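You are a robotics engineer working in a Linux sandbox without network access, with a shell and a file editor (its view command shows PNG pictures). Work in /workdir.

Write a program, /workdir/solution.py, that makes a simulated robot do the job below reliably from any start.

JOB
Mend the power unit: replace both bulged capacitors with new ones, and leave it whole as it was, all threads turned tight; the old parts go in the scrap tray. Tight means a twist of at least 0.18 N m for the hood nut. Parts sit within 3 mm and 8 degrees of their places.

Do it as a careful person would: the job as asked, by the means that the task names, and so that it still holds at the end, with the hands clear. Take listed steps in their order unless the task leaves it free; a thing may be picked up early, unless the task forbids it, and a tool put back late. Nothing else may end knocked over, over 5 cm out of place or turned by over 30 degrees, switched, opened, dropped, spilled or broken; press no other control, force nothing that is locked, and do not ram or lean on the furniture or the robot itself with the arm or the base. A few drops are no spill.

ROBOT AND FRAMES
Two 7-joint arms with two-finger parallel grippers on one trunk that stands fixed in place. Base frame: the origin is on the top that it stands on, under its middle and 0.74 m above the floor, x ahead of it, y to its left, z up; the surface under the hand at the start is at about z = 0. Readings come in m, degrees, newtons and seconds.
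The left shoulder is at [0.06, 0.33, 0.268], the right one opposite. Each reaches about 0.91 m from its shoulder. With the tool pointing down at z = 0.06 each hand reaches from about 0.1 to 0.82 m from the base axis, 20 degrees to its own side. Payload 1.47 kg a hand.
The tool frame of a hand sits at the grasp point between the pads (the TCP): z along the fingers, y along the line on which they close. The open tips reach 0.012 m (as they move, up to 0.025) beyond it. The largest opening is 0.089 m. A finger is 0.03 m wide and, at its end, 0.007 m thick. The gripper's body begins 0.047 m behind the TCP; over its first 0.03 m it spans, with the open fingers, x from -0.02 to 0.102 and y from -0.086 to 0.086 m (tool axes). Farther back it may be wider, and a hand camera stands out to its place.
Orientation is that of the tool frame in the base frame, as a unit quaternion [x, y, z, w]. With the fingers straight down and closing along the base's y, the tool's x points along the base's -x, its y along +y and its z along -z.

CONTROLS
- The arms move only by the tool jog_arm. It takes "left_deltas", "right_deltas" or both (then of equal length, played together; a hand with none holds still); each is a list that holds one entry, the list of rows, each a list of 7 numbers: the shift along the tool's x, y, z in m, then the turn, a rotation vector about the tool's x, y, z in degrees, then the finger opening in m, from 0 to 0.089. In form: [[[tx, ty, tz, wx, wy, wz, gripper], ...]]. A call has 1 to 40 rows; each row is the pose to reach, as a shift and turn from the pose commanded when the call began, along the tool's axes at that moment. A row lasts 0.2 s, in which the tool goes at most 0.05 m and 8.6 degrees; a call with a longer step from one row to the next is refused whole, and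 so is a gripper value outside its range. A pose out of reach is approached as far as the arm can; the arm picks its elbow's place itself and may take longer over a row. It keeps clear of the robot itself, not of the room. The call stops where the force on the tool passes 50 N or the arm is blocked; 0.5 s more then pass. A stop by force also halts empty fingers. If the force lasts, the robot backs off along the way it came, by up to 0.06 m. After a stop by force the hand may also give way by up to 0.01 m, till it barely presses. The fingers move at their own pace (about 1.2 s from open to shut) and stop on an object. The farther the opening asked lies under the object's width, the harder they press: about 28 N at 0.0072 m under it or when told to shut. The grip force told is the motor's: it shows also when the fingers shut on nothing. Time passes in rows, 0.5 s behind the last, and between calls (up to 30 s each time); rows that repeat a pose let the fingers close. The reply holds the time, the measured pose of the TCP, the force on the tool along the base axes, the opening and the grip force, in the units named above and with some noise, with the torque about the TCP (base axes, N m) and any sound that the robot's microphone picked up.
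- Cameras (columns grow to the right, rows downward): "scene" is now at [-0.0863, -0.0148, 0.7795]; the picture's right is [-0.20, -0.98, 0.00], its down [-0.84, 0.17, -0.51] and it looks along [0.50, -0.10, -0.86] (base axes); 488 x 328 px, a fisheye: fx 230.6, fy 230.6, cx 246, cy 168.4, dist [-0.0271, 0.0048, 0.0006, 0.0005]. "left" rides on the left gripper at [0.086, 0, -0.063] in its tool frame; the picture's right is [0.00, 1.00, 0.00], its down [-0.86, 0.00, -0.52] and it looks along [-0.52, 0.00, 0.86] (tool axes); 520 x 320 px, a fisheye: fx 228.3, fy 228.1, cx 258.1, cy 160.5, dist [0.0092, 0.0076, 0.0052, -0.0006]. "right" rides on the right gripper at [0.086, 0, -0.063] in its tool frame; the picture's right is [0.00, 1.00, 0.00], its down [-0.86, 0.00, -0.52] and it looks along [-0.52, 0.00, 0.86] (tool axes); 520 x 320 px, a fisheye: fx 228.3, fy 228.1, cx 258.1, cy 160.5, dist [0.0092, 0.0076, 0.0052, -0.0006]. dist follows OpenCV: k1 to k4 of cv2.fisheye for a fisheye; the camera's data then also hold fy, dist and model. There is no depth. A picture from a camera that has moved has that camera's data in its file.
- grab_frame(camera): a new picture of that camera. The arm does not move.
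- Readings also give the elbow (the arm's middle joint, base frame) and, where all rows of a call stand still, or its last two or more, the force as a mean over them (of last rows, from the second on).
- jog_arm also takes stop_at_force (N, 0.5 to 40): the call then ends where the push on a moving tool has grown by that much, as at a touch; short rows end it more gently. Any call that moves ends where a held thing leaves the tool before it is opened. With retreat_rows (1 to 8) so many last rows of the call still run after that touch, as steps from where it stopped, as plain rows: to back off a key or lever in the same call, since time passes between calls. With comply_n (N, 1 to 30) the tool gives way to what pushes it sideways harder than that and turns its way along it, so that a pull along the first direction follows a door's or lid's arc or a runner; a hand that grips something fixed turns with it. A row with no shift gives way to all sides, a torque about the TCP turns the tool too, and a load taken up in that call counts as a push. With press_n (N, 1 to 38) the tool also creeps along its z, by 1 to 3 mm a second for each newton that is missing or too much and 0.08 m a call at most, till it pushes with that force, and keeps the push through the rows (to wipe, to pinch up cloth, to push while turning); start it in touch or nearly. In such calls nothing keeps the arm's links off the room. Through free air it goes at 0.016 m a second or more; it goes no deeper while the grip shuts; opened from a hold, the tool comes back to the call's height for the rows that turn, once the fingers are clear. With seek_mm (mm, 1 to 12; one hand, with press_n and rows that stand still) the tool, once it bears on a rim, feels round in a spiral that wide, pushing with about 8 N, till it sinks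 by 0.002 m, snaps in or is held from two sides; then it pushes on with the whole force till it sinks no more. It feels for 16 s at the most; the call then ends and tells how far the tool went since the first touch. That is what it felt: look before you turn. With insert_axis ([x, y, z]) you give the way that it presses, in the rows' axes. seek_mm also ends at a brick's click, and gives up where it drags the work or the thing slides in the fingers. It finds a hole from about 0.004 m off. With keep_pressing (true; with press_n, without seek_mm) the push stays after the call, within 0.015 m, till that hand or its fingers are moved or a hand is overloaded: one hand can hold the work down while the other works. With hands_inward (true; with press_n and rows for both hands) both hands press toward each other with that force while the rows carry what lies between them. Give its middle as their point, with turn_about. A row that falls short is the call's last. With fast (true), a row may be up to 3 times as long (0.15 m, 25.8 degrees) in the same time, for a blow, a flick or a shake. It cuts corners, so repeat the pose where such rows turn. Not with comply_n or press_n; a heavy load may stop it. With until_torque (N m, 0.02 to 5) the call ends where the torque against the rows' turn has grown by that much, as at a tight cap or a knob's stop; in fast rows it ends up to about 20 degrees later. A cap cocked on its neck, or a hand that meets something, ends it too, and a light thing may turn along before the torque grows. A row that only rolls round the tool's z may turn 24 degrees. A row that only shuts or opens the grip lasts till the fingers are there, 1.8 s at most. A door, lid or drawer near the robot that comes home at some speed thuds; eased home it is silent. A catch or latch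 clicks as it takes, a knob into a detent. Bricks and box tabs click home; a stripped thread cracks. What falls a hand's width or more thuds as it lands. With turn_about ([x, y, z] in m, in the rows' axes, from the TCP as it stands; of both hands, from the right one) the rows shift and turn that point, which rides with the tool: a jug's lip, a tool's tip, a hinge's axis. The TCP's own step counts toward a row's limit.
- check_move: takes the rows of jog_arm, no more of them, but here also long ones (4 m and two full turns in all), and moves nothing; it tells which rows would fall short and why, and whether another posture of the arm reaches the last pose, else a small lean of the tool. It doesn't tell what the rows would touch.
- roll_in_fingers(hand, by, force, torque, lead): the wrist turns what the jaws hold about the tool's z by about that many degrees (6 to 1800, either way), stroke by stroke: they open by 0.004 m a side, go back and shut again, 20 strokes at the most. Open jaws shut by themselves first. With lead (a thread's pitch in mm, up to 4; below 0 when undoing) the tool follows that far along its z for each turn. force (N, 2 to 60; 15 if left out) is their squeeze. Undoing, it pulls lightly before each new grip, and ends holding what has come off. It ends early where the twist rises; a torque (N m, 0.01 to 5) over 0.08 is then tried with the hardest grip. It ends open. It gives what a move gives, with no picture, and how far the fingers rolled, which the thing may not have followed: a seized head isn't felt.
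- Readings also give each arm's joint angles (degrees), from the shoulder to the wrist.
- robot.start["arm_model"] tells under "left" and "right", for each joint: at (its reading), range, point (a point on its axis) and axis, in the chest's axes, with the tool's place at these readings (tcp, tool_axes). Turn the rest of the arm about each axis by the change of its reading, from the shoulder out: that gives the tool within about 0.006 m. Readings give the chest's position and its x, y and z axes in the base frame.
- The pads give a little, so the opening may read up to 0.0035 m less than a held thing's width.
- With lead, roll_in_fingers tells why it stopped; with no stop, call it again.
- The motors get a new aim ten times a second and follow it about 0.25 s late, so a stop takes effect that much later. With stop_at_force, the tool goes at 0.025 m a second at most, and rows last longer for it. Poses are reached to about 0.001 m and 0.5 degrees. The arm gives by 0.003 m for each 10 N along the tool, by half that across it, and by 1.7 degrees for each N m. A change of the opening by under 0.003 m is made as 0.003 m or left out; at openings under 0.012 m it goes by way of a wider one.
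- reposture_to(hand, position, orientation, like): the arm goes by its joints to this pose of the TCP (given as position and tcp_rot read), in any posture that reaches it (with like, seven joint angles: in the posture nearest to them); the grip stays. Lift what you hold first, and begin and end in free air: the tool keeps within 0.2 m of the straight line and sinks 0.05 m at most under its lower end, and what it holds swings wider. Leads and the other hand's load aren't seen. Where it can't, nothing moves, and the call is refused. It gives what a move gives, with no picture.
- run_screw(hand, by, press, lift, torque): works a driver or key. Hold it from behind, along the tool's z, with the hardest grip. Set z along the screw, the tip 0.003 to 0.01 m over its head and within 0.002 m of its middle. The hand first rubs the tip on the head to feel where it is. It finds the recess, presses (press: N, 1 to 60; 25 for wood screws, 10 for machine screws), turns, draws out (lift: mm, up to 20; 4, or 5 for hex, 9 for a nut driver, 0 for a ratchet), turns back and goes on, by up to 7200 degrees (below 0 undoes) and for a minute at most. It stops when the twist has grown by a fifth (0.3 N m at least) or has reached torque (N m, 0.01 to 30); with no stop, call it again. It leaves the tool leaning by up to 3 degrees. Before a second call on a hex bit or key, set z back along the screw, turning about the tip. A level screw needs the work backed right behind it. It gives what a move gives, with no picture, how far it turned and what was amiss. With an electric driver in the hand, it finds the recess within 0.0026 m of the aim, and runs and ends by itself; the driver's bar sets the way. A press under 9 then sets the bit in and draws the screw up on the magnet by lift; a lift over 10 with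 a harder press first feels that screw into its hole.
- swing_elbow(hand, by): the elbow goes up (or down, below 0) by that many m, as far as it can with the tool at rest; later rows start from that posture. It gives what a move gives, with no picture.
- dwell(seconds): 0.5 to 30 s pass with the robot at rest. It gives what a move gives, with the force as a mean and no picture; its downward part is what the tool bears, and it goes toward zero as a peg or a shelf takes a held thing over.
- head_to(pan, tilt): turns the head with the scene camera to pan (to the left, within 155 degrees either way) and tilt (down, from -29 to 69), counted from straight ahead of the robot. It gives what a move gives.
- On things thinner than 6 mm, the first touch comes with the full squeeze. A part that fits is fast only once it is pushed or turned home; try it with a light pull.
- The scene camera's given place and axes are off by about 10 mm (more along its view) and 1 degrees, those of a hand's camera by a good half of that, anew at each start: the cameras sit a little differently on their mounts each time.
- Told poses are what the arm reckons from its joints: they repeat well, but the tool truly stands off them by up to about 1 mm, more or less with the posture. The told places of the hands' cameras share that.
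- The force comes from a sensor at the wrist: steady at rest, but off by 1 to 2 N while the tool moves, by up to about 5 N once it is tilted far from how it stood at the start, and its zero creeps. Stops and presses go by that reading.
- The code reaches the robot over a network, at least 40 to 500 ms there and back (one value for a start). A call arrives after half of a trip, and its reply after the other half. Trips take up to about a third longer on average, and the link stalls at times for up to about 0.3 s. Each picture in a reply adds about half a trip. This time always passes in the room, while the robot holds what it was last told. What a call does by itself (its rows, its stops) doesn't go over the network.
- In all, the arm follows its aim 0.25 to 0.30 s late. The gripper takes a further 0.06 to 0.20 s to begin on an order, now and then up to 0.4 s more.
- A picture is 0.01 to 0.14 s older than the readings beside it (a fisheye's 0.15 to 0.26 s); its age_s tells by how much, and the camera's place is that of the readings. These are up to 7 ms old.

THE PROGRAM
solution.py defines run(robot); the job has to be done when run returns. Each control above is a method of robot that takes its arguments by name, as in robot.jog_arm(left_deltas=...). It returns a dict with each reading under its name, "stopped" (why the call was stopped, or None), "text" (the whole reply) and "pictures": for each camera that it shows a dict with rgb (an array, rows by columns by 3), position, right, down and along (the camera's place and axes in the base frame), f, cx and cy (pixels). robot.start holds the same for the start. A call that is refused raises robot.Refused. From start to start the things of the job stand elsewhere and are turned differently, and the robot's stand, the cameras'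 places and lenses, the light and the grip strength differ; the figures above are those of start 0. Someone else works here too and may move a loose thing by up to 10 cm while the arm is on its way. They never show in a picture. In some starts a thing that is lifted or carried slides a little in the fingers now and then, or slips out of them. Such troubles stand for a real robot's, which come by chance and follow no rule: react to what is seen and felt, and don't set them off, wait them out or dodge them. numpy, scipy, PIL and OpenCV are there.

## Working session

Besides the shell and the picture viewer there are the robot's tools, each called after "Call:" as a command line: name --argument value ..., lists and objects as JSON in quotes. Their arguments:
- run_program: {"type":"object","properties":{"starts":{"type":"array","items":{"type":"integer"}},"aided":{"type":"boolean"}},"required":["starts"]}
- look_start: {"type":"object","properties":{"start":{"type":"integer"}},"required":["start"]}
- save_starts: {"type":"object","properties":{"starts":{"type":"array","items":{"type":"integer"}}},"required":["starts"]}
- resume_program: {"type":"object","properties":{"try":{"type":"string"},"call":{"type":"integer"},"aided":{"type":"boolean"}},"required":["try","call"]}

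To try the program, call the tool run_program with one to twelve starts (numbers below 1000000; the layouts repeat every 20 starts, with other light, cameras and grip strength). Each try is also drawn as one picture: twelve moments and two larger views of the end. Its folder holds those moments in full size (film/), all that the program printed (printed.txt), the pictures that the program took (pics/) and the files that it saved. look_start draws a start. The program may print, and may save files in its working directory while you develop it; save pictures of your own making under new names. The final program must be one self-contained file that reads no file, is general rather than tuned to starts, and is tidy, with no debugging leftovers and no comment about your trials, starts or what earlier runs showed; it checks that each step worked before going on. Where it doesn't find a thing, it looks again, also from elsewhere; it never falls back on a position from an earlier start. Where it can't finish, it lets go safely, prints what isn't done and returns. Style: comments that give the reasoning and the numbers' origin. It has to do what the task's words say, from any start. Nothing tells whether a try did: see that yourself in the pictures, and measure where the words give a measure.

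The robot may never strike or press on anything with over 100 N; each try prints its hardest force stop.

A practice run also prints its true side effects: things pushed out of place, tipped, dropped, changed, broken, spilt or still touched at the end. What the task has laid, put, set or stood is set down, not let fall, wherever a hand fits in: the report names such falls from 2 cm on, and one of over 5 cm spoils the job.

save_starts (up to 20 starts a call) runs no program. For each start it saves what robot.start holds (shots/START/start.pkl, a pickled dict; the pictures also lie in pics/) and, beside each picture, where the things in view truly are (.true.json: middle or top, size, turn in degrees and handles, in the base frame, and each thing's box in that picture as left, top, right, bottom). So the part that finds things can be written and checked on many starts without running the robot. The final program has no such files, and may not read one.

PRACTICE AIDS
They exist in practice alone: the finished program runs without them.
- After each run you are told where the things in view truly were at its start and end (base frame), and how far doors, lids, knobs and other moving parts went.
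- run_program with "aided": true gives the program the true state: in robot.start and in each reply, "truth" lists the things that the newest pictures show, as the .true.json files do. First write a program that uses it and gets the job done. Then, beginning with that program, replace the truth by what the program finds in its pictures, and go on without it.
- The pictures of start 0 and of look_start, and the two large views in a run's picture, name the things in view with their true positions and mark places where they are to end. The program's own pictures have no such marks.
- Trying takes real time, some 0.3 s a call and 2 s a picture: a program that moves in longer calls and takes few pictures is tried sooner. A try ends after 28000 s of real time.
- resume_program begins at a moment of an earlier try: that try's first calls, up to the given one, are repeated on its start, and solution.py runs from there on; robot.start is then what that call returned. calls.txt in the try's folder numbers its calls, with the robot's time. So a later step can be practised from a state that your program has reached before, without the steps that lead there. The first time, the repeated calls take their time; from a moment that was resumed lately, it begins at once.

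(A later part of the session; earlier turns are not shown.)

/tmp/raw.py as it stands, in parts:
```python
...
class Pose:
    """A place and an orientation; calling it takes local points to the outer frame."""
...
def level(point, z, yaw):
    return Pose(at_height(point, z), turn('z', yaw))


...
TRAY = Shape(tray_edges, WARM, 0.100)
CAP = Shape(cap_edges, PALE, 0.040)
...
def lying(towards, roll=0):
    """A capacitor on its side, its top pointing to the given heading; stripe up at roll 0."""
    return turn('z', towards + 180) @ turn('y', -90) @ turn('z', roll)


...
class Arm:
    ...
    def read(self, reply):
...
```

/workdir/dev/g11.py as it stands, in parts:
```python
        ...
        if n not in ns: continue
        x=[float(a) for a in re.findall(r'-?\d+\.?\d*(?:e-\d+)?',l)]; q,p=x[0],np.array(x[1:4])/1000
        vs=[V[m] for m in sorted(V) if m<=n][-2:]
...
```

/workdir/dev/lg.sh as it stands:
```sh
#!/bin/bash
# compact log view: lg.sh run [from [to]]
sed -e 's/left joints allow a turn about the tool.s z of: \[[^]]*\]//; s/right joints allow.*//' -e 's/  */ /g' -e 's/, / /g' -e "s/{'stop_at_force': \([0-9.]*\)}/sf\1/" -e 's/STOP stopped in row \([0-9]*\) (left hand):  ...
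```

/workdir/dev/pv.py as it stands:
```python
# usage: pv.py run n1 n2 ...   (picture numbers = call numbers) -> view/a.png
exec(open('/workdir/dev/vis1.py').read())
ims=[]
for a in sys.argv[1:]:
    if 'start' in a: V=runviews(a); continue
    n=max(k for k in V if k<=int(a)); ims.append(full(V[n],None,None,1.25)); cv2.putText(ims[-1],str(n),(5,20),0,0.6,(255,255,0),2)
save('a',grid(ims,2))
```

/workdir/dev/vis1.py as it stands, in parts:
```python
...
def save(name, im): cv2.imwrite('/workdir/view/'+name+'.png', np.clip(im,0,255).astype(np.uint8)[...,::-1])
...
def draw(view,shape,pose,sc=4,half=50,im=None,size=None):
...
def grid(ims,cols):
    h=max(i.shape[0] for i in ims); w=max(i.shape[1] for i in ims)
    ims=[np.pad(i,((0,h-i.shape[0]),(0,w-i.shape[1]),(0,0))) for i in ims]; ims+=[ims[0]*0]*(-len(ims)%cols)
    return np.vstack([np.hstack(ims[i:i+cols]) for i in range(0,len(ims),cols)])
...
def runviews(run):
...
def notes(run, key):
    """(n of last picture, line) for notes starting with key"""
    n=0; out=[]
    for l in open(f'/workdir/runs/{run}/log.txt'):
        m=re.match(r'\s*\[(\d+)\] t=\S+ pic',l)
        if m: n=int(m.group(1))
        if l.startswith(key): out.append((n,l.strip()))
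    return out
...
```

View /workdir/view/a.png

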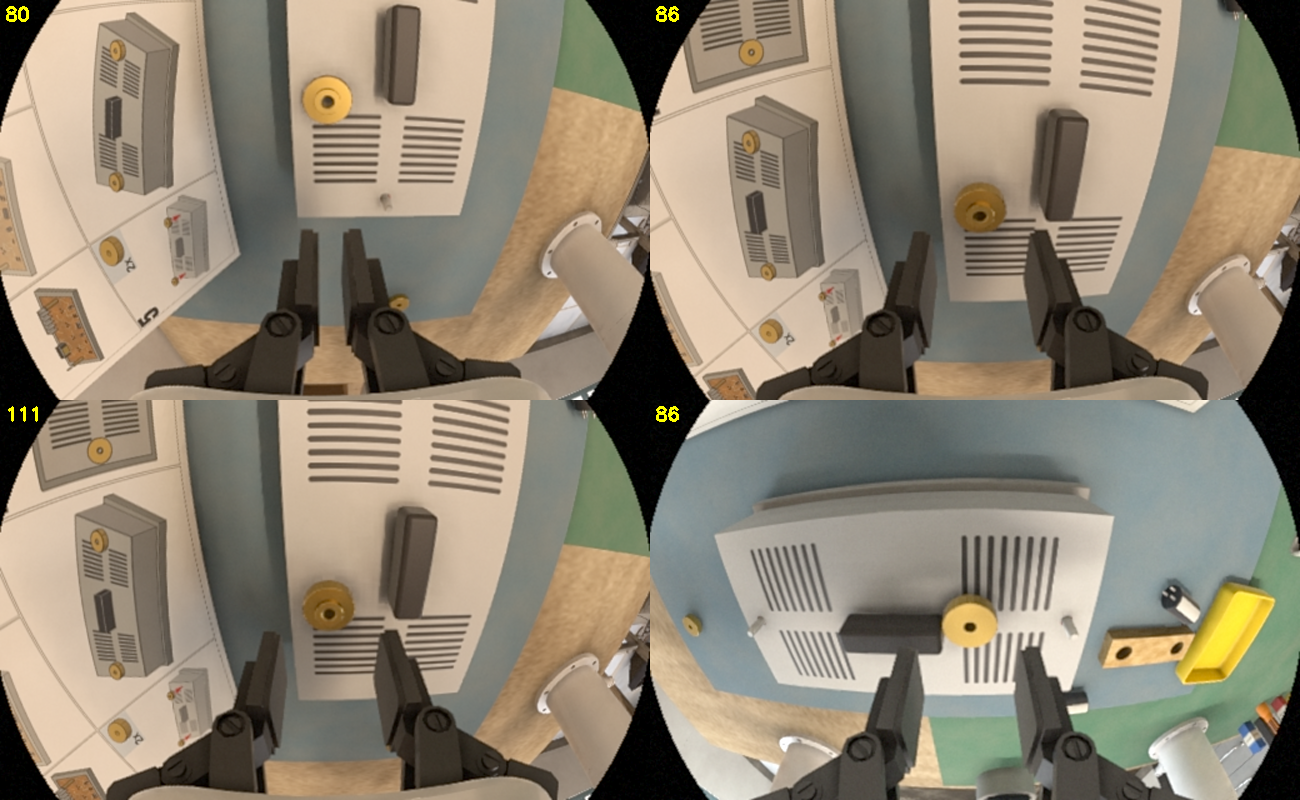

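```bash
cd /workdir; echo 144; W=200 dev/lg.sh 026_start144 | sed -n '/== 5 /,$p' | head -40;  echo 149; W=200 dev/lg.sh 026_start149 | sed -n '/== 5 /,/== 6/p' | grep -v '^ *\[' ; W=200 dev/lg.sh 026_start149 | sed -n '/== 11 /,$p' | head -30; python3 dev/pv.py 026_start144 120 124 026_start149 340 344
```

```text
144
== 5 take the clamp bar off 227.9
 [78] t=231.1 l13 p=[394.7 461.5 220.3] yaw=90.0 lean=-0.3 F=[-0.3 -0.2 -0.2] Tz=-0.01 w=0.0396 
 [80] t=234.0 l11 p=[398.5 88.6 164.8] yaw=-270.0 F=[-0.5 0.1 -0.7] Tz=-0.01 w=0.0396 
* locate clamp bar 0.96 [398.84 100.39 75. ] -0.08288 [0. 0. 1.]
 [82] t=235.4 l3 p=[398.4 82.2 133.7] yaw=-270.0 F=[-0.6 0.2 -0.3] Tz=-0.01 w=0.0316 
* pick clamp bar 0.96 [398.76 100.32 75. ] -0.15 [0. 0. 1.] 0.018
 [84] t=237.2 l4 sf8 p=[398.8 82. 118.2] yaw=-270.0 F=[-0.4 0.1 -0.3] Tz=-0.01 w=0.0316 
 [85] t=238.2 l2 p=[398.7 82. 118.4] yaw=90.0 F=[-0.6 0.2 -0.2] Tz=-0.01 w=0.0316 
 [86] t=239.8 l5 sf7 p=[398.9 82.1 93.6] yaw=-270.0 F=[-0.6 0.2 -0.5] Tz=-0.01 w=0.0316 
 [87] t=241.2 l1 p=[398.9 82.2 93.4] yaw=-270.0 F=[-0.5 0.1 -0.4] Tz=-0.01 w=0.016 
* gripped [-18.09 0. 18.43]
 [88] t=243.0 l6 {'stop_at_force': np.float64(10.0)} p=[398.3 82.5 122.8] yaw=90.0 F=[-0.5 0.1 -0.7] Tz=-0.01 w=0.016 
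== DROP clamp bar [ 2. 41. 135.]
 [89] t=245.6 l5 p=[401. 140.7 135. ] yaw=-255.2 F=[-0.6 0.1 -0.4] Tz=-0.01 w=0.0 
take off: the part slipped out of the fingers
 [90] t=246.8 l1 p=[401. 140.7 135. ] yaw=-255.2 F=[-0.8 0.1 -0.4] Tz=-0.01 w=0.01 
 [91] t=248.2 l4 p=[395.9 147.3 206.6] yaw=89.8 F=[-0.6 0.1 -0.5] Tz=-0.01 w=0.01 
* locate clamp bar 0.086 [405.33 168.02 116.55] 10.96 [-0. 0. 1.]
 [93] t=249.8 l4 p=[396.6 189.8 179.9] yaw=89.8 F=[-0.5 -0.5 -0.3] Tz=-0.01 w=0.01 
 [95] t=256.5 l4 p=[409.6 136. 163.7] yaw=89.8 F=[-0.7 0.2 -0.1] Tz=-0.01 w=0.01 
* locate clamp bar 0.80 [405.96 153.32 74. ] 35.79 [-0. 0. 1.]
 [97] t=259.4 l10 p=[393.7 461.8 219.5] yaw=89.8 F=[-0.5 -0.2 -0.5] Tz=-0.01 w=0.01 
 [99] t=262.1 l10 p=[405.6 141.7 164.2] yaw=89.8 F=[-0.6 0.2 -0.4] Tz=-0.01 w=0.01 
* locate clamp bar 0.80 [406.07 153.16 74. ] 35.92 [ 0. -0. 1.]
 [101] t=264.4 l7 p=[447.5 95.8 132.8] yaw=-234.0 lean=-0.3 F=[-0.7 0.3 -0.4] Tz=0.0 w=0.032 
* pick clamp bar 0.57 [406.89 152.57 74. ] 36.51 [ 0. -0. 1.] 0.07
 [103] t=266.1 l4 sf8 p=[448. 96.2 117.7] yaw=-233.5 lean=-0.3 F=[-0.6 -0.2 -0.2] Tz=0.0 w=0.032 
 [104] t=267.1 l2 p=[448. 96.1 118. ] yaw=-233.6 F=[-0.8 0.0 -0.2] Tz=0.0 w=0.032 
 [105] t=268.2 l2 p=[448. 96.2 117.9] yaw=-233.6 lean=-0.3 F=[-0.6 -0.1 -0.1] Tz=0.0 w=0.032 
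 [106] t=269.8 l5 sf7 p=[448.6 95.8 92.4] yaw=-233.6 lean=-0.3 F=[-0.2 0.2 -0.4] Tz=-0.01 w=0.032 
 [107] t=271.2 l1 p=[448.5 96.4 92.8] yaw=-233.6 lean=-0.3 F=[-0.4 0.3 -0.2] Tz=-0.01 w=0.0 
take off: the fingers closed on 0.000 m instead of 0.016 m
 [108] t=272.4 l1 p=[448.4 96.4 92.7] yaw=-233.6 lean=-0.3 F=[-0.3 0.3 -0.3] Tz=-0.01 w=0.01 
 [109] t=273.4 l2 p=[448.2 97. 135.1] yaw=-233.5 lean=0.3 F=[-0.5 0.1 -0.7] Tz=-0.01 w=0.01 
 [110] t=275.4 l7 p=[406.3 142. 163.8] yaw=89.9 F=[-0.7 0.1 -0.1] Tz=0.0 w=0.01 
* locate clamp bar 0.80 [405.53 153.7 74. ] 35.80 [-0. 0. 1.]
 [112] t=278.3 l10 p=[394.3 461.6 220.1] yaw=89.9 F=[-0.6 0.2 -0.4] Tz=0.0 w=0.01 
 [114] t=281.0 l10 p=[405.5 141.7 163.5] yaw=89.9 F=[-0.6 0.2 -0.5] Tz=0.0 w=0.01 
* locate clamp bar 0.79 [405.4 153.82 74. ] 35.80 [-0. 0. 1.]
 [116] t=283.2 l7 p=[446.8 96.8 132.2] yaw=-234.1 F=[-0.3 0.3 -0.4] Tz=0.0 w=0.032 
149
== 5 take the clamp bar off 248.1
* locate clamp bar 0.96 [349.32 100.9 75. ] -0.16 [0. 0. 1.]
* pick clamp bar 0.96 [349.38 100.75 75. ] -0.15 [-0. -0. 1.] 0.018
* gripped [-17.85 0. 19. ]
* laid clamp bar -0.008099
== 6 tell the bulged capacitors 279.7
== 11 put the clamp bar back 718.9
 [327] t=721.0 l5 p=[350.2 79.9 155.7] yaw=-269.9 F=[0.2 -0.4 -0.7] Tz=-0.01 w=0.0343 
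 [328] t=722.1 l2 p=[348.9 80.4 154.6] yaw=-269.9 F=[0.0 -0.3 -0.2] Tz=-0.01 w=0.0343 
* sight 0.78 [-0.14 0.28 0. ] -0.03548
 [330] t=725.5 l11 p=[343.6 477.8 134.1] yaw=-268.5 F=[-0.2 -0.4 -0.5] Tz=-0.02 w=0.0343 
 [331] t=726.7 l2 p=[345.6 476.8 135.2] yaw=-268.5 F=[0.1 -0.6 -0.6] Tz=-0.02 w=0.0343 
* locate clamp bar 0.97 [345.67 481.89 8. ] 89.15 [-0. 0. 1.]
 [333] t=730.3 l12 p=[364.3 481.6 135. ] yaw=-180.9 lean=-1.1 F=[0.2 -0.5 -0.2] Tz=-0.02 w=0.0316 
 [334] t=731.5 l2 p=[363.6 481.2 134.7] yaw=-181.0 F=[0.1 -0.5 -0.2] Tz=-0.02 w=0.0316 
 [335] t=735.0 l14 sf8 p=[364. 481.6 66.4] yaw=-181.0 F=[0.2 -0.4 -0.4] Tz=0.0 w=0.0316 
* pick clamp bar 0.97 [345.47 481.48 8. ] 89.48 [-0. -0. 1.] 0.018
 [337] t=737.2 l4 sf8 p=[363.8 481.9 50.9] yaw=-180.5 F=[-0.1 -0.5 -0.7] Tz=-0.01 w=0.0316 
 [338] t=738.3 l2 p=[363.5 481.5 51.2] yaw=-180.5 F=[0.0 -0.4 -0.3] Tz=-0.02 w=0.0316 
 [339] t=739.5 l2 p=[363.5 481.5 51.2] yaw=-180.5 F=[0.1 -0.5 -0.3] Tz=-0.02 w=0.0316 
 [340] t=741.4 l5 sf7 p=[363.7 480.5 32.8] yaw=-180.6 F=[-0.6 -0.7 1.1] Tz=-0.04 w=0.0316 TOUCH r5
put back: the fingers met something on the way down
 [341] t=742.9 l4 p=[363.4 480.9 134.9] yaw=-180.5 F=[-0.1 -0.3 -0.6] Tz=-0.02 w=0.0316 
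 [342] t=746.3 l13 p=[348.5 79.9 154. ] yaw=-269.9 F=[0.3 -0.3 -0.3] Tz=-0.01 w=0.0316 
* sight 0.77 [0.25 0.04 0. ] 0.03701
 [344] t=749.7 l11 p=[345.2 478.1 135. ] yaw=-269.8 F=[0.1 -0.7 -0.6] Tz=-0.01 w=0.0316 
* locate clamp bar 0.96 [345.84 482.16 8. ] 89.07 [-0. 0. 1.]
 [346] t=753.3 l12 p=[363.8 481.3 135.2] yaw=-181.1 F=[0.0 -0.2 -0.2] Tz=-0.01 w=0.0316 
 [347] t=756.9 l14 sf8 p=[363.7 481.5 66.4] yaw=-181.1 F=[0.0 -0.9 -0.2] Tz=-0.01 w=0.0316 
* pick clamp bar 0.97 [345.61 481.69 8. ] 89.49 [-0. 0. 1.] 0.018
 [349] t=759.0 l4 sf8 p=[363.8 481.5 51.6] yaw=-180.6 F=[0.2 -0.5 -0.2] Tz=-0.01 w=0.0316 
 [350] t=760.2 l2 p=[363.9 481.5 51.8] yaw=-180.6 F=[0.4 -0.7 -0.3] Tz=-0.01 w=0.0316 
 [351] t=762.1 l5 sf7 p=[363.6 481.4 32.9] yaw=-180.7 F=[-0.4 -0.7 1.1] Tz=-0.03 w=0.0316 TOUCH r5
put back: the fingers met something on the way down
 [352] t=763.7 l4 p=[363.3 481.2 134.6] yaw=-180.6 F=[0.3 -0.6 -0.3] Tz=0.0 w=0.0316 
 [353] t=767.0 l13 p=[348.8 79.9 153.6] yaw=90.0 F=[0.0 -0.3 -0.2] Tz=-0.01 w=0.0316 
```

```bash
cd /workdir; echo 141; W=200 dev/lg.sh 026_start141 | sed -n '/== 12 /,$p' | head -60 | grep -v '^ *\[.*\] t=[0-9.]* l[0-9] p'; python3 dev/pv.py 026_start144 96 102 026_start141 345 348 350 352
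```

```text
141
== 12 put the hood back 611.7
* sight 0.77 [-0.07 0.15 -0. ] 0.01374
* locate hood 0.93 [393.23 254.34 59. ] 89.54 [0. 0. 1.]
 [260] t=621.1 l13 p=[392.6 254.1 126.5] yaw=-180.3 F=[0.6 -0.3 0.0] Tz=0.0 w=0.04 
* pick hood 0.89 [393.38 254.35 59. ] 89.52 [ 0. -0. 1.] 0
 [262] t=623.6 l4 sf8 p=[393.5 254.1 112.1] yaw=-180.3 F=[0.4 0.0 -0.2] Tz=0.01 w=0.04 
 [264] t=626.9 l5 sf7 p=[393.4 254. 87. ] yaw=-180.3 F=[0.7 0.0 0.0] Tz=0.0 w=0.04 
* gripped [-0.03 0. 28. ]
== DROP hood [ -2. 74. 185.]
 [266] t=633.5 l13 p=[396.6 124.1 184.6] yaw=-237.0 F=[0.6 0.2 -0.2] Tz=0.0 w=0.0 
put back: the part slipped out of the fingers
* locate hood 0.0357 [406.64 111.58 156.6 ] 25.36 [-0. -0.01 1. ]
 [287] t=712.7 l12 p=[379.1 373.6 181.4] yaw=-269.8 F=[0.8 0.3 -0.5] Tz=0.0 w=0.0101 
 [290] t=722.8 l13 p=[237.6 -77.8 178.8] yaw=89.6 F=[0.8 0.6 -0.4] Tz=0.0 w=0.0101 
 [293] t=734.5 l13 p=[281.8 384.2 180.4] yaw=-269.8 F=[1.0 0.4 -0.4] Tz=0.0 w=0.0101 
 [296] t=743.3 l16 p=[ 378.4 -227.3 179.8] yaw=-269.8 F=[0.8 0.5 -0.3] Tz=0.0 w=0.0101 
 [298] t=751.4 l19 p=[379.8 523.3 181. ] yaw=-269.8 F=[0.8 0.5 -0.2] Tz=-0.01 w=0.0101 
 [300] t=759.5 l19 p=[ 238.9 -227.2 179.9] yaw=89.8 F=[1.2 0.3 -0.3] Tz=0.0 w=0.0101 
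 [302] t=767.4 l19 p=[238. 522.6 179.3] yaw=-266.0 F=[1.1 0.6 -0.1] Tz=0.0 w=0.0101 
 [304] t=775.8 l21 p=[ 226.2 -329.2 179.7] yaw=-269.9 F=[0.7 0.3 -0.2] Tz=-0.01 w=0.0101 
put back: the hood is not to be found
 [306] t=783.1 l13 p=[396.5 106. 247.5] yaw=-269.9 F=[0.6 0.4 -0.1] Tz=-0.01 w=0.0101 
* locate hood 0.03605 [408.36 121.81 156.6 ] 29.08 [-0. -0.01 1. ]
 [324] t=857.5 l12 p=[379.2 372.7 180.6] yaw=89.8 F=[0.5 0.6 -0.4] Tz=0.0 w=0.0101 
 [326] t=866.7 l13 p=[239. -77. 179.6] yaw=89.8 F=[0.6 0.8 -0.3] Tz=0.01 w=0.0101 
 [328] t=877.8 l13 p=[284.2 383.3 179.7] yaw=89.8 F=[0.7 0.8 -0.1] Tz=0.01 w=0.0101 
 [330] t=885.2 l16 p=[ 378.4 -227.3 180.2] yaw=89.8 F=[0.7 1.0 -0.5] Tz=0.0 w=0.0101 
 [332] t=893.3 l19 p=[380.1 523.4 180.9] yaw=90.0 F=[0.4 0.8 -0.3] Tz=0.01 w=0.0101 
 [334] t=901.1 l19 p=[ 238.3 -227.6 179.2] yaw=89.8 F=[0.7 0.7 -0.5] Tz=0.0 w=0.0101 
 [336] t=909.0 l19 p=[239.8 523. 179.7] yaw=89.8 F=[0.6 0.8 -0.5] Tz=-0.01 w=0.0101 
 [338] t=917.4 l21 p=[ 227. -329.7 180.1] yaw=90.0 F=[0.5 0.9 -0.4] Tz=-0.01 w=0.0101 
put back: the hood is not to be found
 [340] t=924.0 l11 p=[378.5 -0.4 221.1] yaw=89.8 F=[0.5 0.8 -0.7] Tz=0.0 w=0.0101 
 [341] t=926.2 l {'hand': 'left' 'position': [0.3788069671939263 -0.0005547694295765654 0.22] 'orientation': [-0.7066222041103345 0.7075910264116222 0.0 0.0] 'like': [46.03644244648343 0 0 135 0 55 -4
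```

View /workdir/view/a.png

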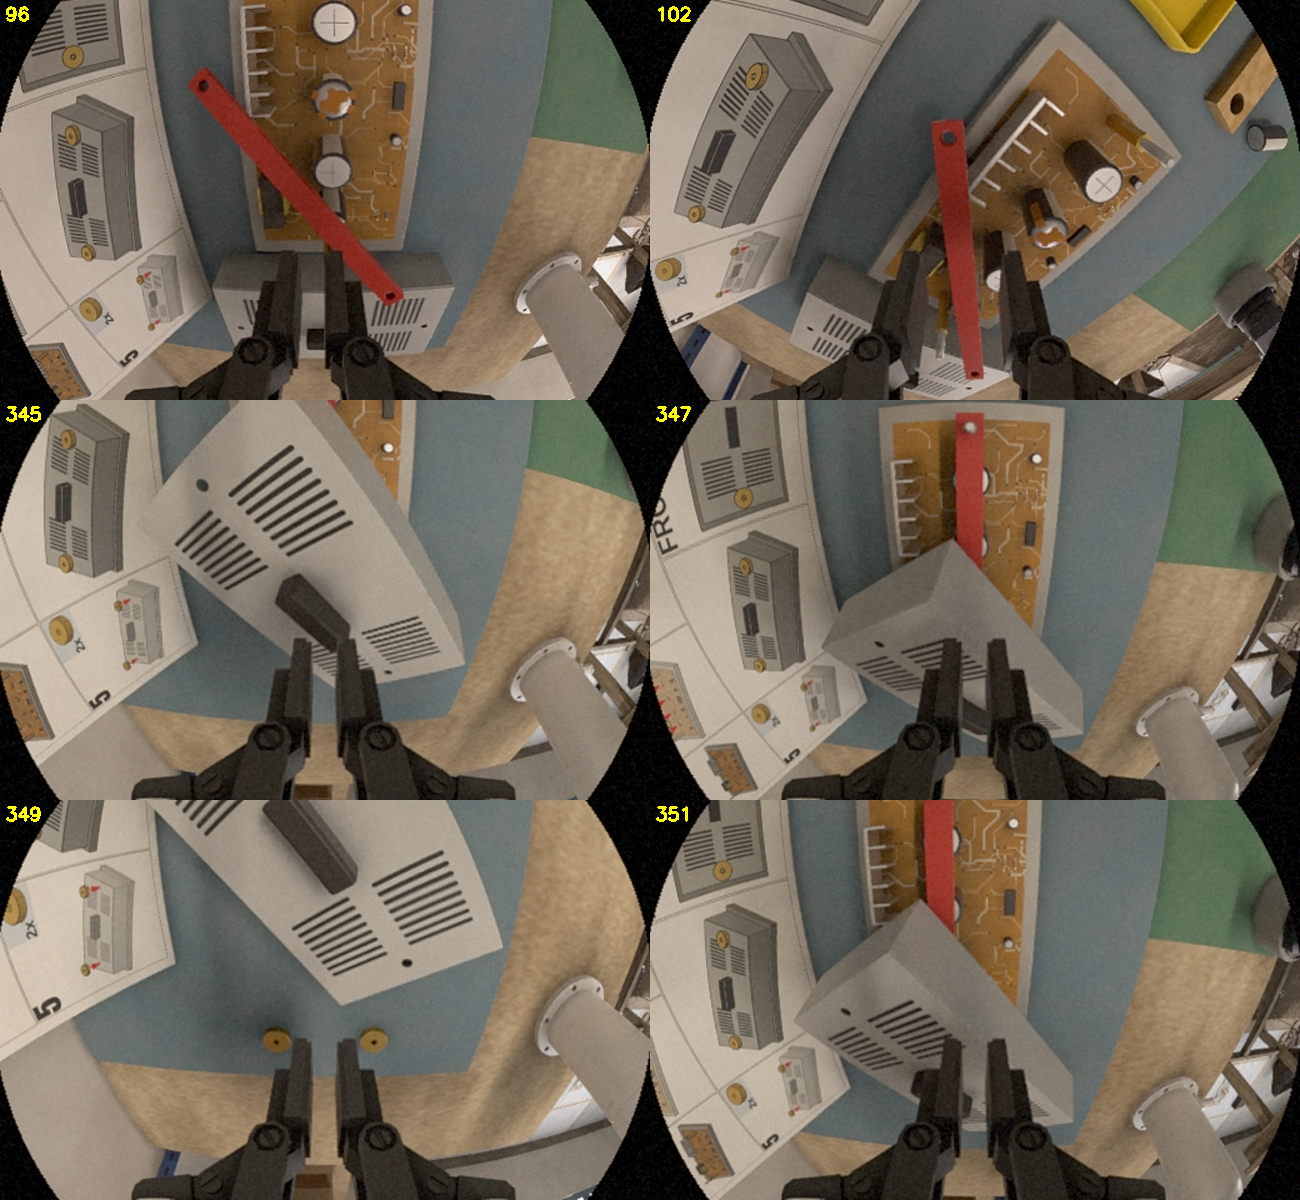

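```bash
cd /workdir; cat dev/g8.py | head -30; python3 dev/g8.py 2>&1 | tail -50 | cut -c1-220
```

```text
import glob,re
tot=0;with_=0
for run in sorted(glob.glob('/workdir/runs/0[12][0-9]_*')):
    b=int(run.split('/')[-1][:3])
    if b<18: continue
    try: L=open(run+'/log.txt').read().split('\n')
    except: continue
    tot+=1; step=''; out=[]
    for i,l in enumerate(L):
        if l.startswith('== ') and l.split()[1].isdigit(): step=l.split()[1]
        if 'slipped out' in l and not l.startswith(('<','END',' ','let')):
            prev=[x for x in L[max(0,i-4):i]]
            if any('== DROP' in x for x in prev[-2:]): continue
            p=[x for x in prev if ' p=[' in x][-1]
            m=re.search(r'p=\[([^\]]*)\]',p); ln=re.search(r'lean=(\S+)',p)
            out.append(f"s{step}:z{float(m.group(1).split()[2]):.0f}"+(f" l{float(ln.group(1)):.0f}" if abs(float(ln.group(1)))>3 else '')+('' if 'STOP' in p else ' nostop')+(' sf' if 'stop_at' in p else ''))
    if out: with_+=1; print(run.split('/')[-1],out)
print(tot,with_)
018_start61 ['s13:z140']
018_start63 ['s14:z145']
018_start67 ['s5:z134']
019_start80 ['s4:z119 sf']
019_start84 ['s13:z193']
019_start86 ['s2:z135']
019_start89 ['s2:z136', 's4:z151 sf']
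019_start90 ['s13:z192']
020_start100 ['s2:z135']
020_start107 ['s2:z98 sf']
020_start109 ['s4:z148 sf']
022_start100 ['s7:z154']
022_start113 ['s12:z185']
022_start118 ['s7:z155']
023_start103 ['s6:z96 sf']
023_start107 ['s2:z136', 's4:z138 sf', 's5:z121 sf', 's5:z123 sf']
024_start123 ['s2:z135']
024_start126 ['s10:z135']
024_start128 ['s14:z140', 's14:z139']
024_start132 ['s11:z140']
024_start135 ['s2:z135', 's9:z131']
024_start138 ['s2:z135', 's2:z88 sf', 's10:z135']
026_start153 ['s3:z135', 's3:z135']
026_start157 ['s11:z140']
88 24
```

```bash
cd /workdir; echo 146; W=170 Q=1 dev/lg.sh 026_start146 | sed -n '/== 9 /,$p' | grep -B7 -A1 '^install\|DROP' | head -90
```

```text
146
* guesses ((0.65 48 [325. -55. 14.] 0.07) (0.61 23 [303. -51. 20.] 0) (0.50 21 [264. -70. 22.] 0.85) (0.54 13 [52. -4. 28.] 0) (0.51 11 [317. -32. 15.] 0.18))
 [274] t=717.6 l13 p=[253.5 -50.7 125. ] yaw=-179.9 F=[0.0 0.7 0.4] Tz=-0.01 w=0.0343 q=[ 33 1 30 135 0 45 63] 
 [276] t=722.0 l14 p=[302.5 -2.1 125.2] yaw=89.8 F=[-0.1 0.6 0.4] Tz=0.02 w=0.0343 q=[ 31 -2 23 138 2 44 -38] 
* free 0.69 [318.15 -47.61 18.52] [-0.37 0.93 0.06]
* pins (1.18 0.06431)
* cap 0.69 [318.39 -48.14 20.5 ] [-0.37 0.93 0. ] 21.77 0.09906
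 [278] t=727.6 l14 p=[ 45.6 -4. 135.3] yaw=-193.3 F=[0.0 0.3 0.3] Tz=0.0 w=0.0343 q=[ 43 -27 50 151 27 51 58] left hand out of reach approached as far as the arm can: row
install cap: the hand fell short of its goal
 [279] t=729.1 l2 p=[ 45.9 -3.8 135. ] yaw=-193.4 F=[0.0 0.4 0.2] Tz=0.0 w=0.0343 q=[ 43 -27 49 151 27 51 58] 
--
 [338] t=901.2 l14 p=[268.9 68.4 124.2] yaw=89.9 F=[0.0 0.7 0.6] Tz=0.0 w=0.0343 q=[ 38 -17 14 153 6 44 -43] 
* free 0.43 [269.74 7.26 16.24] [ 0.99 -0. 0.15]
* pins (0.01303 0.01868)
* cap 0.43 [269.43 6.14 20.5 ] [-1. 0. -0.] -90.26 0.74
 [340] t=907.2 l7 p=[188. -57.9 159.9] yaw=89.9 F=[-0.1 1.0 0.6] Tz=0.0 w=0.0343 q=[ 44 -7 27 136 4 51 -22] 
* guesses ((0.71 56 [325. -43. 8.] 0) (0.64 28 [303. -52. 20.] 0) (0.54 18 [264. -84. 21.] 0.36) (0.47 15 [257. -60. 21.] 0.71) (0.53 14 [279. -56. 27.] 0.51) (0.46 5 [56
 [342] t=915.5 l13 p=[ 41.2 -17.6 139.8] yaw=-197.9 F=[0.8 1.1 0.9] Tz=0.0 w=0.0343 q=[ 47 -23 46 149 22 50 58] left hand out of reach approached as far as the arm can: r
install cap: the hand fell short of its goal
 [343] t=916.9 l2 p=[ 41.9 -17.6 139.4] yaw=-198.1 F=[0.2 0.7 0.7] Tz=-0.01 w=0.0343 q=[ 47 -23 46 149 22 50 58] 
--
* cap 0.55 [ 406.1 -276.1 22.07] [0.11 0.98 0.18] 1.95 0
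* room True 0.003 -3.39 0.037
* room False 0.003 2.842e-14 0.037
 [414] check every row is in reach
 [415] t=1132.2 l5 p=[ 406. -275.9 135.1] yaw=83.4 F=[-0.6 1.2 0.8] Tz=0.0 w=0.0377 q=[ 50 57 24 48 -20 77 -29] 
 [416] t=1133.8 l3 p=[ 405.5 -276. 84.3] yaw=83.4 F=[-1.4 1.3 1.7] Tz=0.01 w=0.0377 q=[ 49 59 23 54 -21 71 -28] 
* pregrasp 0.01749 [0.64 1.8 0. ]
install cap: the capacitor is no longer where it was seen
 [418] t=1136.0 l3 p=[ 405.8 -276.1 135. ] yaw=83.4 F=[-0.3 1.4 0.9] Tz=0.0 w=0.0377 q=[ 50 57 24 49 -20 77 -29] 
--
* guesses ((0.69 55 [323. -45. 12.] 0) (0.69 34 [302. -54. 21.] 0.02) (0.53 17 [263. -84. 22.] 0.34) (0.55 16 [278. -56. 28.] 0.48) (0.47 16 [256. -61. 21.] 0.70) (0.53 1
 [481] t=1319.1 l13 p=[252.8 -53.3 125. ] yaw=-180.1 F=[-0.6 1.0 0.7] Tz=-0.01 w=0.0377 q=[ 30 1 34 134 -1 45 64] 
 [483] t=1323.5 l14 p=[302. -4.6 125.2] yaw=89.7 F=[-0.6 1.2 0.7] Tz=0.0 w=0.0377 q=[ 27 -2 27 138 2 44 -37] 
* free 0.74 [318.56 -48.84 18.13] [-0.37 0.93 -0.02]
* pins (0.82 0.08882)
* cap 0.74 [318.61 -48.84 20.5 ] [-0.37 0.93 -0. ] 21.90 0.09615
 [485] t=1329.2 l14 p=[ 44.8 -4.4 134.5] yaw=-193.6 lean=0.3 F=[-0.5 1.3 0.6] Tz=-0.01 w=0.0377 q=[ 41 -29 52 151 29 51 57] left hand out of reach approached as far as th
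install cap: the hand fell short of its goal
 [486] t=1330.5 l2 p=[ 45.5 -4.7 135.8] yaw=-193.7 F=[-0.5 1.3 0.7] Tz=0.0 w=0.0377 q=[ 41 -29 51 151 29 52 56] 
--
 [530] t=1453.0 l14 p=[317.3 4.1 124.9] yaw=89.9 F=[-0.6 1.4 0.3] Tz=0.0 w=0.0377 q=[ 44 -2 8 137 0 45 -39] 
* free 0.73 [318.12 -47.76 18.55] [-0.36 0.93 0.05]
* pins (1.26 0.07884)
* cap 0.73 [318.43 -48.12 20.5 ] [-0.36 0.93 0. ] 21.37 0.14
 [532] t=1458.1 l9 p=[ 189.8 -205.6 159.9] yaw=89.9 F=[-0.6 1.3 0.9] Tz=0.0 w=0.0377 q=[ 59 20 20 104 -8 58 -9] 
* guesses ((0.55 35 [ 116. -309. 24.] 0))
 [534] t=1466.7 l13 p=[ 126.6 -166.4 139.6] yaw=-196.9 F=[-0.5 1.0 0.5] Tz=0.0 w=0.0377 q=[ 69 12 14 118 -4 51 68] left hand out of reach approached as far as the arm can
install cap: the hand fell short of its goal
 [535] t=1468.0 l2 p=[ 126.6 -166.4 139.6] yaw=-196.9 F=[-0.6 1.1 0.4] Tz=0.0 w=0.0377 q=[ 69 12 14 118 -4 51 68] 
--
* guesses ((0.70 54 [324. -44. 10.] 0) (0.70 36 [302. -54. 21.] 0) (0.51 12 [279. -56. 28.] 0.52) (0.49 6 [ 59. -13. 28.] 0))
 [594] t=1637.0 l13 p=[254.1 -53.8 125.2] yaw=-180.3 F=[-0.9 1.3 0.2] Tz=-0.01 w=0.0377 q=[ 50 1 14 134 0 45 63] 
 [596] t=1641.5 l14 p=[302.9 -4.3 125.3] yaw=89.6 F=[-1.0 1.0 0.0] Tz=0.0 w=0.0377 q=[ 45 -2 9 138 0 44 -37] 
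* free 0.70 [318.06 -47.54 17.83] [-0.37 0.93 0.07]
* pins (1.48 0.06238)
* cap 0.70 [318.31 -48.25 20.5 ] [-0.37 0.93 0. ] 21.77 0.08173
 [598] t=1647.0 l14 p=[ 44.2 -11.8 134.6] yaw=-191.1 F=[-0.8 1.0 -0.2] Tz=-0.01 w=0.0377 q=[ 59 -20 34 150 15 47 70] left hand out of reach approached as far as the arm c
install cap: the hand fell short of its goal
 [599] t=1648.3 l2 p=[ 44.5 -12.4 135.7] yaw=-191.3 F=[-0.9 1.3 0.0] Tz=0.0 w=0.0377 q=[ 59 -20 34 150 15 47 70] 
```

```bash
cd /workdir; echo 157; W=190 dev/lg.sh 026_start157 | sed -n '/== 7 /,$p' | grep -v '^ *\[.*\] \(t=\|check\)' | grep -v '^\* \(pins\|free\|unit\)' | cut -c1-170 | head -120
```

```text
157
== 7 scrap bulged capacitor 1 301.7
* old 0.51 0.70
* locate tray 0.88 [ 416.35 -238.15 32. ] -8.82 [0. 0. 1.]
* scrap -2.499e-05
* locate tray 0.96 [ 416.22 -237.89 32. ] -8.74 [0. 0. 1.]
* tray share 0.0375
remove cap: the old capacitor is not in the tray
* locate tray 0.96 [ 416.21 -237.88 32. ] -8.76 [-0. -0. 1.]
* tray share 0.03661
* locate tray 0.96 [ 416.24 -237.89 32. ] -8.76 [0. 0. 1.]
* locate holder 0.98 [ 319.41 -174.77 24. ] 0.03744 [-0. 0. 1.]
* guesses ((0.71 71 [ 317. -273. 22.] 0) (0.61 20 [ 330. -220. 30.] 0.71))
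* cap 0.57 [ 320.36 -219.46 20.5 ] [-1. 0.03 -0. ] 88.25 0.67
* cap 0.84 [ 315.72 -274.08 20.5 ] [0.65 0.76 0. ] 139.29 0
* guesses ((0.91 60 [ 319. -277. 13.] 0) (0.66 50 [ 321. -220. 19.] 0.83))
* guesses ((0.86 91 [259. -95. 21.] 0) (0.56 12 [482. -48. 21.] 0) (0.45 12 [ 331. -141. 19.] 0.75) (0.46 10 [ 276. -109. 44.] 0) (0.46 6 [519. -1. 20.] 0))
* cap 0.47 [ 328.58 -152.43 20.5 ] [0.01 1. 0. ] -0.77 0.81
* cap 0.83 [260.02 -94.47 20.5 ] [ 0.13 -0.99 0. ] 7.69 0
* cap 0.60 [460.95 -14.24 17.57] [-0.02 -0.96 -0.27] -55.92 0.25
* guesses ((0.85 103 [ 317. -274. 21.] 0) (0.59 40 [ 321. -217. 14.] 0.85) (0.51 12 [ 332. -158. 28.] 0.88))
* cap 0.43 [ 327.96 -152.92 20.5 ] [-0. 1. 0.] 0.02591 0.82
* guesses ((0.87 97 [259. -94. 19.] 0) (0.55 18 [444. -84. 22.] 0) (0.47 16 [ 319. -127. 10.] 0.65) (0.59 14 [484. -31. 20.] 0))
* cap 0.46 [ 325.18 -109.38 24.6 ] [ 0.97 0.04 -0.23] 94.00 0
* cap 0.54 [449.79 -82.9 20.5 ] [-1. -0.04 -0. ] -87.68 0
* cap 0.84 [259.81 -94.15 20.5 ] [ 0.13 -0.99 0. ] 7.24 0
* guesses ((0.87 105 [ 318. -275. 18.] 0) (0.54 15 [ 353. -205. 21.] 0.01) (0.46 13 [ 305. -211. 20.] 0.61) (0.50 12 [ 290. -183. 21.] 0.12))
* cap 0.45 [ 289.13 -209.84 20.5 ] [ 0. -1. -0.] 0.16 0.009615
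* cap 0.43 [ 288.88 -183.39 20.5 ] [-0.01 -1. 0. ] 179.22 0
* cap 0.42 [ 363.14 -194.43 20.5 ] [0.15 0.99 0. ] -8.45 0.17
* guesses ((0.92 119 [260. -93. 20.] 0) (0.47 13 [ 289. -154. 20.] 0.13) (0.53 10 [ 307. -137. 28.] 0.62))
* cap 0.47 [ 305.7 -141.11 20.5 ] [-0.93 -0.36 0. ] 111.11 0.47
* cap 0.48 [ 289. -164.2 20.5] [ 0.01 -1. -0. ] -179.70 0.004808
* guesses ((0.76 62 [ 316. -273. 20.] 0) (0.59 18 [ 399. -309. 21.] 0.46) (0.57 13 [ 290. -308. 28.] 0) (0.48 10 [ 130. -371. 20.] 0) (0.48 9 [ 142. -335. 20.] 0))
* cap 0.46 [ 382.22 -312.9 20.5 ] [-0.99 0.16 0. ] -99.31 0.00905
* cap 0.40 [ 281.24 -322.1 12.5 ] [-1. 0.01 -0. ] 89.47 0
* guesses ((0.51 9 [317. 136. 20.] 0))
* cap 0.48 [337.66 119.64 20.5 ] [-0. 1. 0.] -179.72 0.39
* guesses ((0.66 24 [199. 32. 20.] 0) (0.49 11 [319. 157. 21.] 0))
* cap 0.50 [196.94 36.32 12.5 ] [-0. -1. 0.] 179.78 0.02564
* cap 0.48 [337.62 130.99 20.5 ] [ 0. 1. -0.] 179.98 0.39
* guesses ((0.80 90 [340. 234. 33.] 0) (0.79 81 [457. 237. 22.] 0) (0.79 76 [492. 240. 15.] 0) (0.90 58 [409. 274. 37.] 0) (0.81 54 [439. 184. 36.] 0) (0.78 46 [385. 282.
* cap 0.59 [448.32 181.64 20.5 ] [-1. 0. -0.] -90.07 0
* cap 0.36 [512.61 207.09 20.5 ] [0.01 1. 0. ] -0.67 0
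* cap 0.58 [337.47 226.53 20.5 ] [-0. -1. -0.] 179.98 0
* guesses ((0.77 76 [329. 240. 27.] 0) (0.60 21 [271. 280. 21.] 0) (0.56 16 [386. 183. 33.] 0) (0.55 14 [341. 183. 33.] 0) (0.48 12 [314. 190. 20.] 0) (0.47 10 [389. 269.
* cap 0.52 [395.6 163.35 20.5 ] [ 1. -0.01 0. ] 89.66 0.31
* cap 0.56 [351.42 181.86 20.5 ] [-1. -0. -0.] -89.85 0
* cap 0.37 [328.73 179.92 20.5 ] [-1. -0. 0.] -89.82 0
* guesses ((0.80 86 [493. 284. 13.] 0) (0.73 80 [308. 284. 25.] 0) (0.73 78 [457. 284. 22.] 0) (0.66 48 [351. 339. 53.] 1.00) (0.51 37 [345. 284. 21.] 0) (0.53 22 [430. 3
* cap 0.47 [338.61 331.36 20.5 ] [-1. -0. -0.] 90.19 0.29
* cap 0.47 [438. 331. 20.5] [ 1. -0. 0.] 89.93 0.18
* cap 0.59 [447.12 287.73 20.5 ] [ 0. -1. -0.] 0.05195 0
* guesses ((0.50 41 [360. 282. 21.] 0) (0.56 22 [349. 331. 20.] 0.25) (0.54 16 [327. 387. 21.] 0.73) (0.48 15 [329. 341. 50.] 1.00) (0.52 13 [145. 315. 21.] 0.81) (0.46 9
* cap 0.44 [316.13 332.2 20.5 ] [-1. -0. 0.] 90.24 0.03756
* cap 0.36 [124.97 320.92 19.92] [ 0.1 0.97 -0.21] 12.42 0.14
* guesses ()
* guesses ()
remove cap: no such capacitor is to be found
* locate tray 0.98 [ 416.59 -238.5 32. ] -8.70 [-0. -0. 1.]
* tray share 0.0375
* locate tray 0.97 [ 416.24 -238.4 32. ] -8.77 [0. 0. 1.]
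* locate holder 0.98 [ 319.5 -175.21 24. ] 0.07682 [0. 0. 1.]
* guesses ((0.75 81 [ 319. -272. 25.] 0) (0.61 19 [ 330. -220. 30.] 0.69) (0.47 7 [ 518. -115. 21.] 0))
* cap 0.53 [ 319.31 -219.01 20.5 ] [-1. 0. -0.] 89.85 0.76
* cap 0.88 [ 315.81 -274.11 20.5 ] [0.65 0.76 0. ] 139.56 0
* cap 0.35 [ 530.34 -112.67 20.5 ] [-0. 1. 0.] 0.13 0
* guesses ((0.92 61 [ 320. -278. 15.] 0) (0.65 46 [ 320. -218. 14.] 0.80))
* guesses ((0.86 91 [258. -93. 18.] 0) (0.46 14 [ 332. -142. 20.] 0.78) (0.48 11 [441. -83. 20.] 0) (0.50 8 [ 295. -107. 29.] 0))
* cap 0.48 [ 328.59 -152.25 20.5 ] [-0.01 1. 0. ] 0.48 0.82
* cap 0.46 [450.84 -64.98 20.5 ] [-1. 0.03 -0. ] -91.78 0.12
* cap 0.38 [275.32 -92.15 20.5 ] [ 0.12 -0.99 -0. ] -172.90 0
* guesses ((0.83 98 [ 316. -274. 21.] 0) (0.59 40 [ 321. -217. 16.] 0.83) (0.46 5 [ 337. -281. 29.] 0))
* cap 0.89 [ 315.52 -274.08 20.5 ] [ 0.64 0.77 -0. ] 140.31 0
* guesses ((0.90 101 [257. -93. 17.] 0) (0.59 22 [444. -83. 21.] 0) (0.49 20 [ 320. -127. 11.] 0.60) (0.65 17 [481. 6. 20.] 0))
* cap 0.46 [ 328.27 -141.07 20.5 ] [-0.01 1. -0. ] 0.38 0.71
* cap 0.83 [260.06 -94.26 20.5 ] [ 0.12 -0.99 -0. ] 6.61 0
* guesses ((0.85 101 [ 317. -274. 18.] 0) (0.60 22 [ 353. -208. 21.] 0.02) (0.52 15 [ 309. -251. 20.] 0.05) (0.46 13 [ 304. -210. 19.] 0.61) (0.52 12 [ 289. -172. 21.] 0.
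* cap 0.46 [ 319.11 -218.07 20.5 ] [-1. -0.01 -0. ] 90.52 0.73
* cap 0.85 [ 316.09 -274.14 20.5 ] [0.65 0.76 0. ] 139.64 0
* cap 0.44 [ 329.65 -209.42 20.5 ] [-0.01 -1. 0. ] -0.30 0.72
* guesses ((0.91 117 [260. -93. 20.] 0) (0.46 14 [ 317. -128. 15.] 0.63) (0.49 12 [ 294. -141. 22.] 0.33) (0.45 6 [313. -11. 20.] 0))
* cap 0.44 [ 288.44 -149.46 20.5 ] [-0. -1. 0.] 179.82 0
* guesses ((0.77 64 [ 315. -274. 20.] 0) (0.59 19 [ 378. -306. 21.] 0.36) (0.49 7 [ 106. -326. 28.] 0))
* cap 0.48 [ 378.26 -303.6 20.5 ] [-0.99 0.15 0. ] 81.30 0.34
remove cap: the hand fell short of its goal
* locate tray 0.96 [ 416.27 -237.95 32. ] -8.78 [0. 0. 1.]
* tray share 0.03705
* locate tray 0.96 [ 416.23 -237.94 32. ] -8.80 [0. 0. 1.]
* locate holder 0.98 [ 319.57 -175.3 24. ] 0.02113 [0. 0. 1.]
* guesses ((0.76 82 [ 318. -272. 25.] 0) (0.65 23 [ 330. -220. 29.] 0.71) (0.47 7 [ 519. -113. 21.] 0))
* cap 0.49 [ 327.75 -209.27 20.5 ] [ 0.01 -1. -0. ] 0.43 0.80
* cap 0.86 [ 316.01 -274.12 20.5 ] [ 0.65 0.76 -0. ] 139.60 0
* cap 0.35 [ 530.21 -108.38 20.5 ] [-0.01 1. -0. ] 0.46 0
* guesses ((0.91 61 [ 322. -279. 20.] 0) (0.64 45 [ 321. -219. 15.] 0.83))
* guesses ((0.86 92 [259. -95. 20.] 0) (0.59 14 [482. -40. 22.] 0) (0.46 13 [ 331. -142. 20.] 0.78) (0.48 7 [519. -6. 20.] 0) (0.47 6 [ 294. -107. 28.] 0))
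* cap 0.43 [ 328.21 -152.36 20.5 ] [-0. 1. 0.] 0.19 0.81
* cap 0.52 [263.22 -94.14 20.5 ] [ 0.11 -0.99 0. ] -173.55 0
* cap 0.82 [260. -94.22 20.5 ] [ 0.12 -0.99 -0. ] 6.85 0
* guesses ((0.78 87 [ 316. -274. 21.] 0) (0.60 42 [ 321. -218. 16.] 0.82) (0.46 5 [ 338. -281. 28.] 0))
* cap 0.88 [ 315.92 -273.73 20.5 ] [0.64 0.77 0. ] 140.37 0
* guesses ((0.88 99 [258. -94. 18.] 0) (0.49 20 [ 320. -129. 11.] 0.65) (0.51 12 [445. -83. 21.] 0))
* cap 0.45 [ 327.79 -147.87 20.5 ] [-0. -1. 0.] -0.15 0.76
* cap 0.45 [450.05 -66.01 25.72] [-0.98 0.04 -0.21] -135.45 0.16
* guesses ((0.82 96 [ 317. -274. 18.] 0) (0.49 18 [ 315. -219. 20.] 0.89) (0.56 17 [ 353. -201. 21.] 0) (0.50 14 [ 289. -165. 21.] 0.09) (0.49 10 [ 135. -296. 20.] 0) (0.
* cap 0.42 [ 316.62 -220.16 36.5 ] [-1. -0.02 -0. ] 91.33 0.58
* cap 0.44 [ 288.53 -173.64 20.5 ] [ 0.01 -1. -0. ] -179.41 0
* cap 0.42 [ 329.5 -210.13 20.5 ] [ 0.02 -1. 0. ] 1.29 0.74
* guesses ((0.93 121 [260. -93. 19.] 0) (0.47 14 [ 317. -130. 17.] 0.65) (0.48 11 [ 289. -147. 20.] 0.22) (0.48 8 [313. -25. 20.] 0))
* cap 0.46 [ 288.61 -155.2 20.5 ] [ 0.01 -1. -0. ] -179.50 0
* guesses ((0.78 65 [ 316. -274. 20.] 0) (0.56 15 [ 378. -306. 20.] 0.33) (0.47 9 [ 130. -376. 20.] 0) (0.46 7 [ 143. -342. 21.] 0) (0.45 7 [ 280. -329. 20.] 0) (0.47 7 [
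* cap 0.50 [ 378.72 -303.01 20.5 ] [-0.99 0.16 -0. ] 80.97 0.43
* cap 0.43 [ 288.83 -322.93 12.5 ] [-1. -0. -0.] -89.72 0
* guesses ((0.52 10 [317. 93. 21.] 0) (0.49 7 [317. 125. 21.] 0))
* cap 0.43 [337.13 91.44 20.5 ] [-0.01 1. 0. ] -179.52 0.39
* cap 0.47 [336.87 121.07 20.5 ] [-0. 1. 0.] -179.81 0.39
* guesses ((0.62 21 [199. 33. 20.] 0) (0.57 14 [86. 5. 20.] 0) (0.46 6 [199. -2. 20.] 0))
* cap 0.39 [198.57 13.33 12.5 ] [-0.01 -1. 0. ] 179.18 0
* cap 0.48 [196.99 36.43 12.5 ] [-0.01 -1. 0. ] 179.21 0.02885
remove cap: the hand fell short of its goal
* locate tray 0.96 [ 416.17 -238.03 32. ] -8.75 [-0. -0. 1.]
```

```bash
cd /workdir; for r in 026_start157 026_start145; do grep -n "tray share" runs/$r/log.txt | cut -c1-60 | head -8 | tr '\n' ' '; echo; done
cat > dev/g12.py <<'E'
exec(open('/workdir/dev/vis1.py').read())
ims=[]
for run,idx in (('026_start157',(0,1,-1)),('026_start145',(1,2,3))):
    V=runviews(run); N=notes(run,'* tray share')
    for i in idx:
        n,l=N[i]; v=V[n]; tp=[x for x in notes(run,'* locate tray') if x[0]==n][0][1]
        x=[float(a) for a in re.findall(r'-?\d+\.?\d*(?:e-\d+)?',tp)]
        im=draw(v,TRAY,level(np.array(x[1:4])/1000,0.032,x[4]),half=110,size=400); cv2.putText(im,l[12:],(5,20),0,0.6,(255,255,0),2); ims.append(im)
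V=runviews('026_start146')
for n in (275,277,482):
    ims.append(draw(V[n],CAP,Pose([0.3184,-0.048,0.0205],lying(112,-75)),half=50,size=400))
save('a',grid(ims,3))
E
python3 dev/g12.py
```

```text
160:* tray share 0 185:* tray share 0.0375 190:* tray share 0.03661 459:* tray share 0.0375 599:* tray share 0.03705 778:* tray share 0.03616 1079:* tray share 0.09732 1106:* tray share 0.18 
140:* tray share 0 165:* tray share 0.08795 190:* tray share 0.13 195:* tray share 0.13 322:* tray share 0.17 
```

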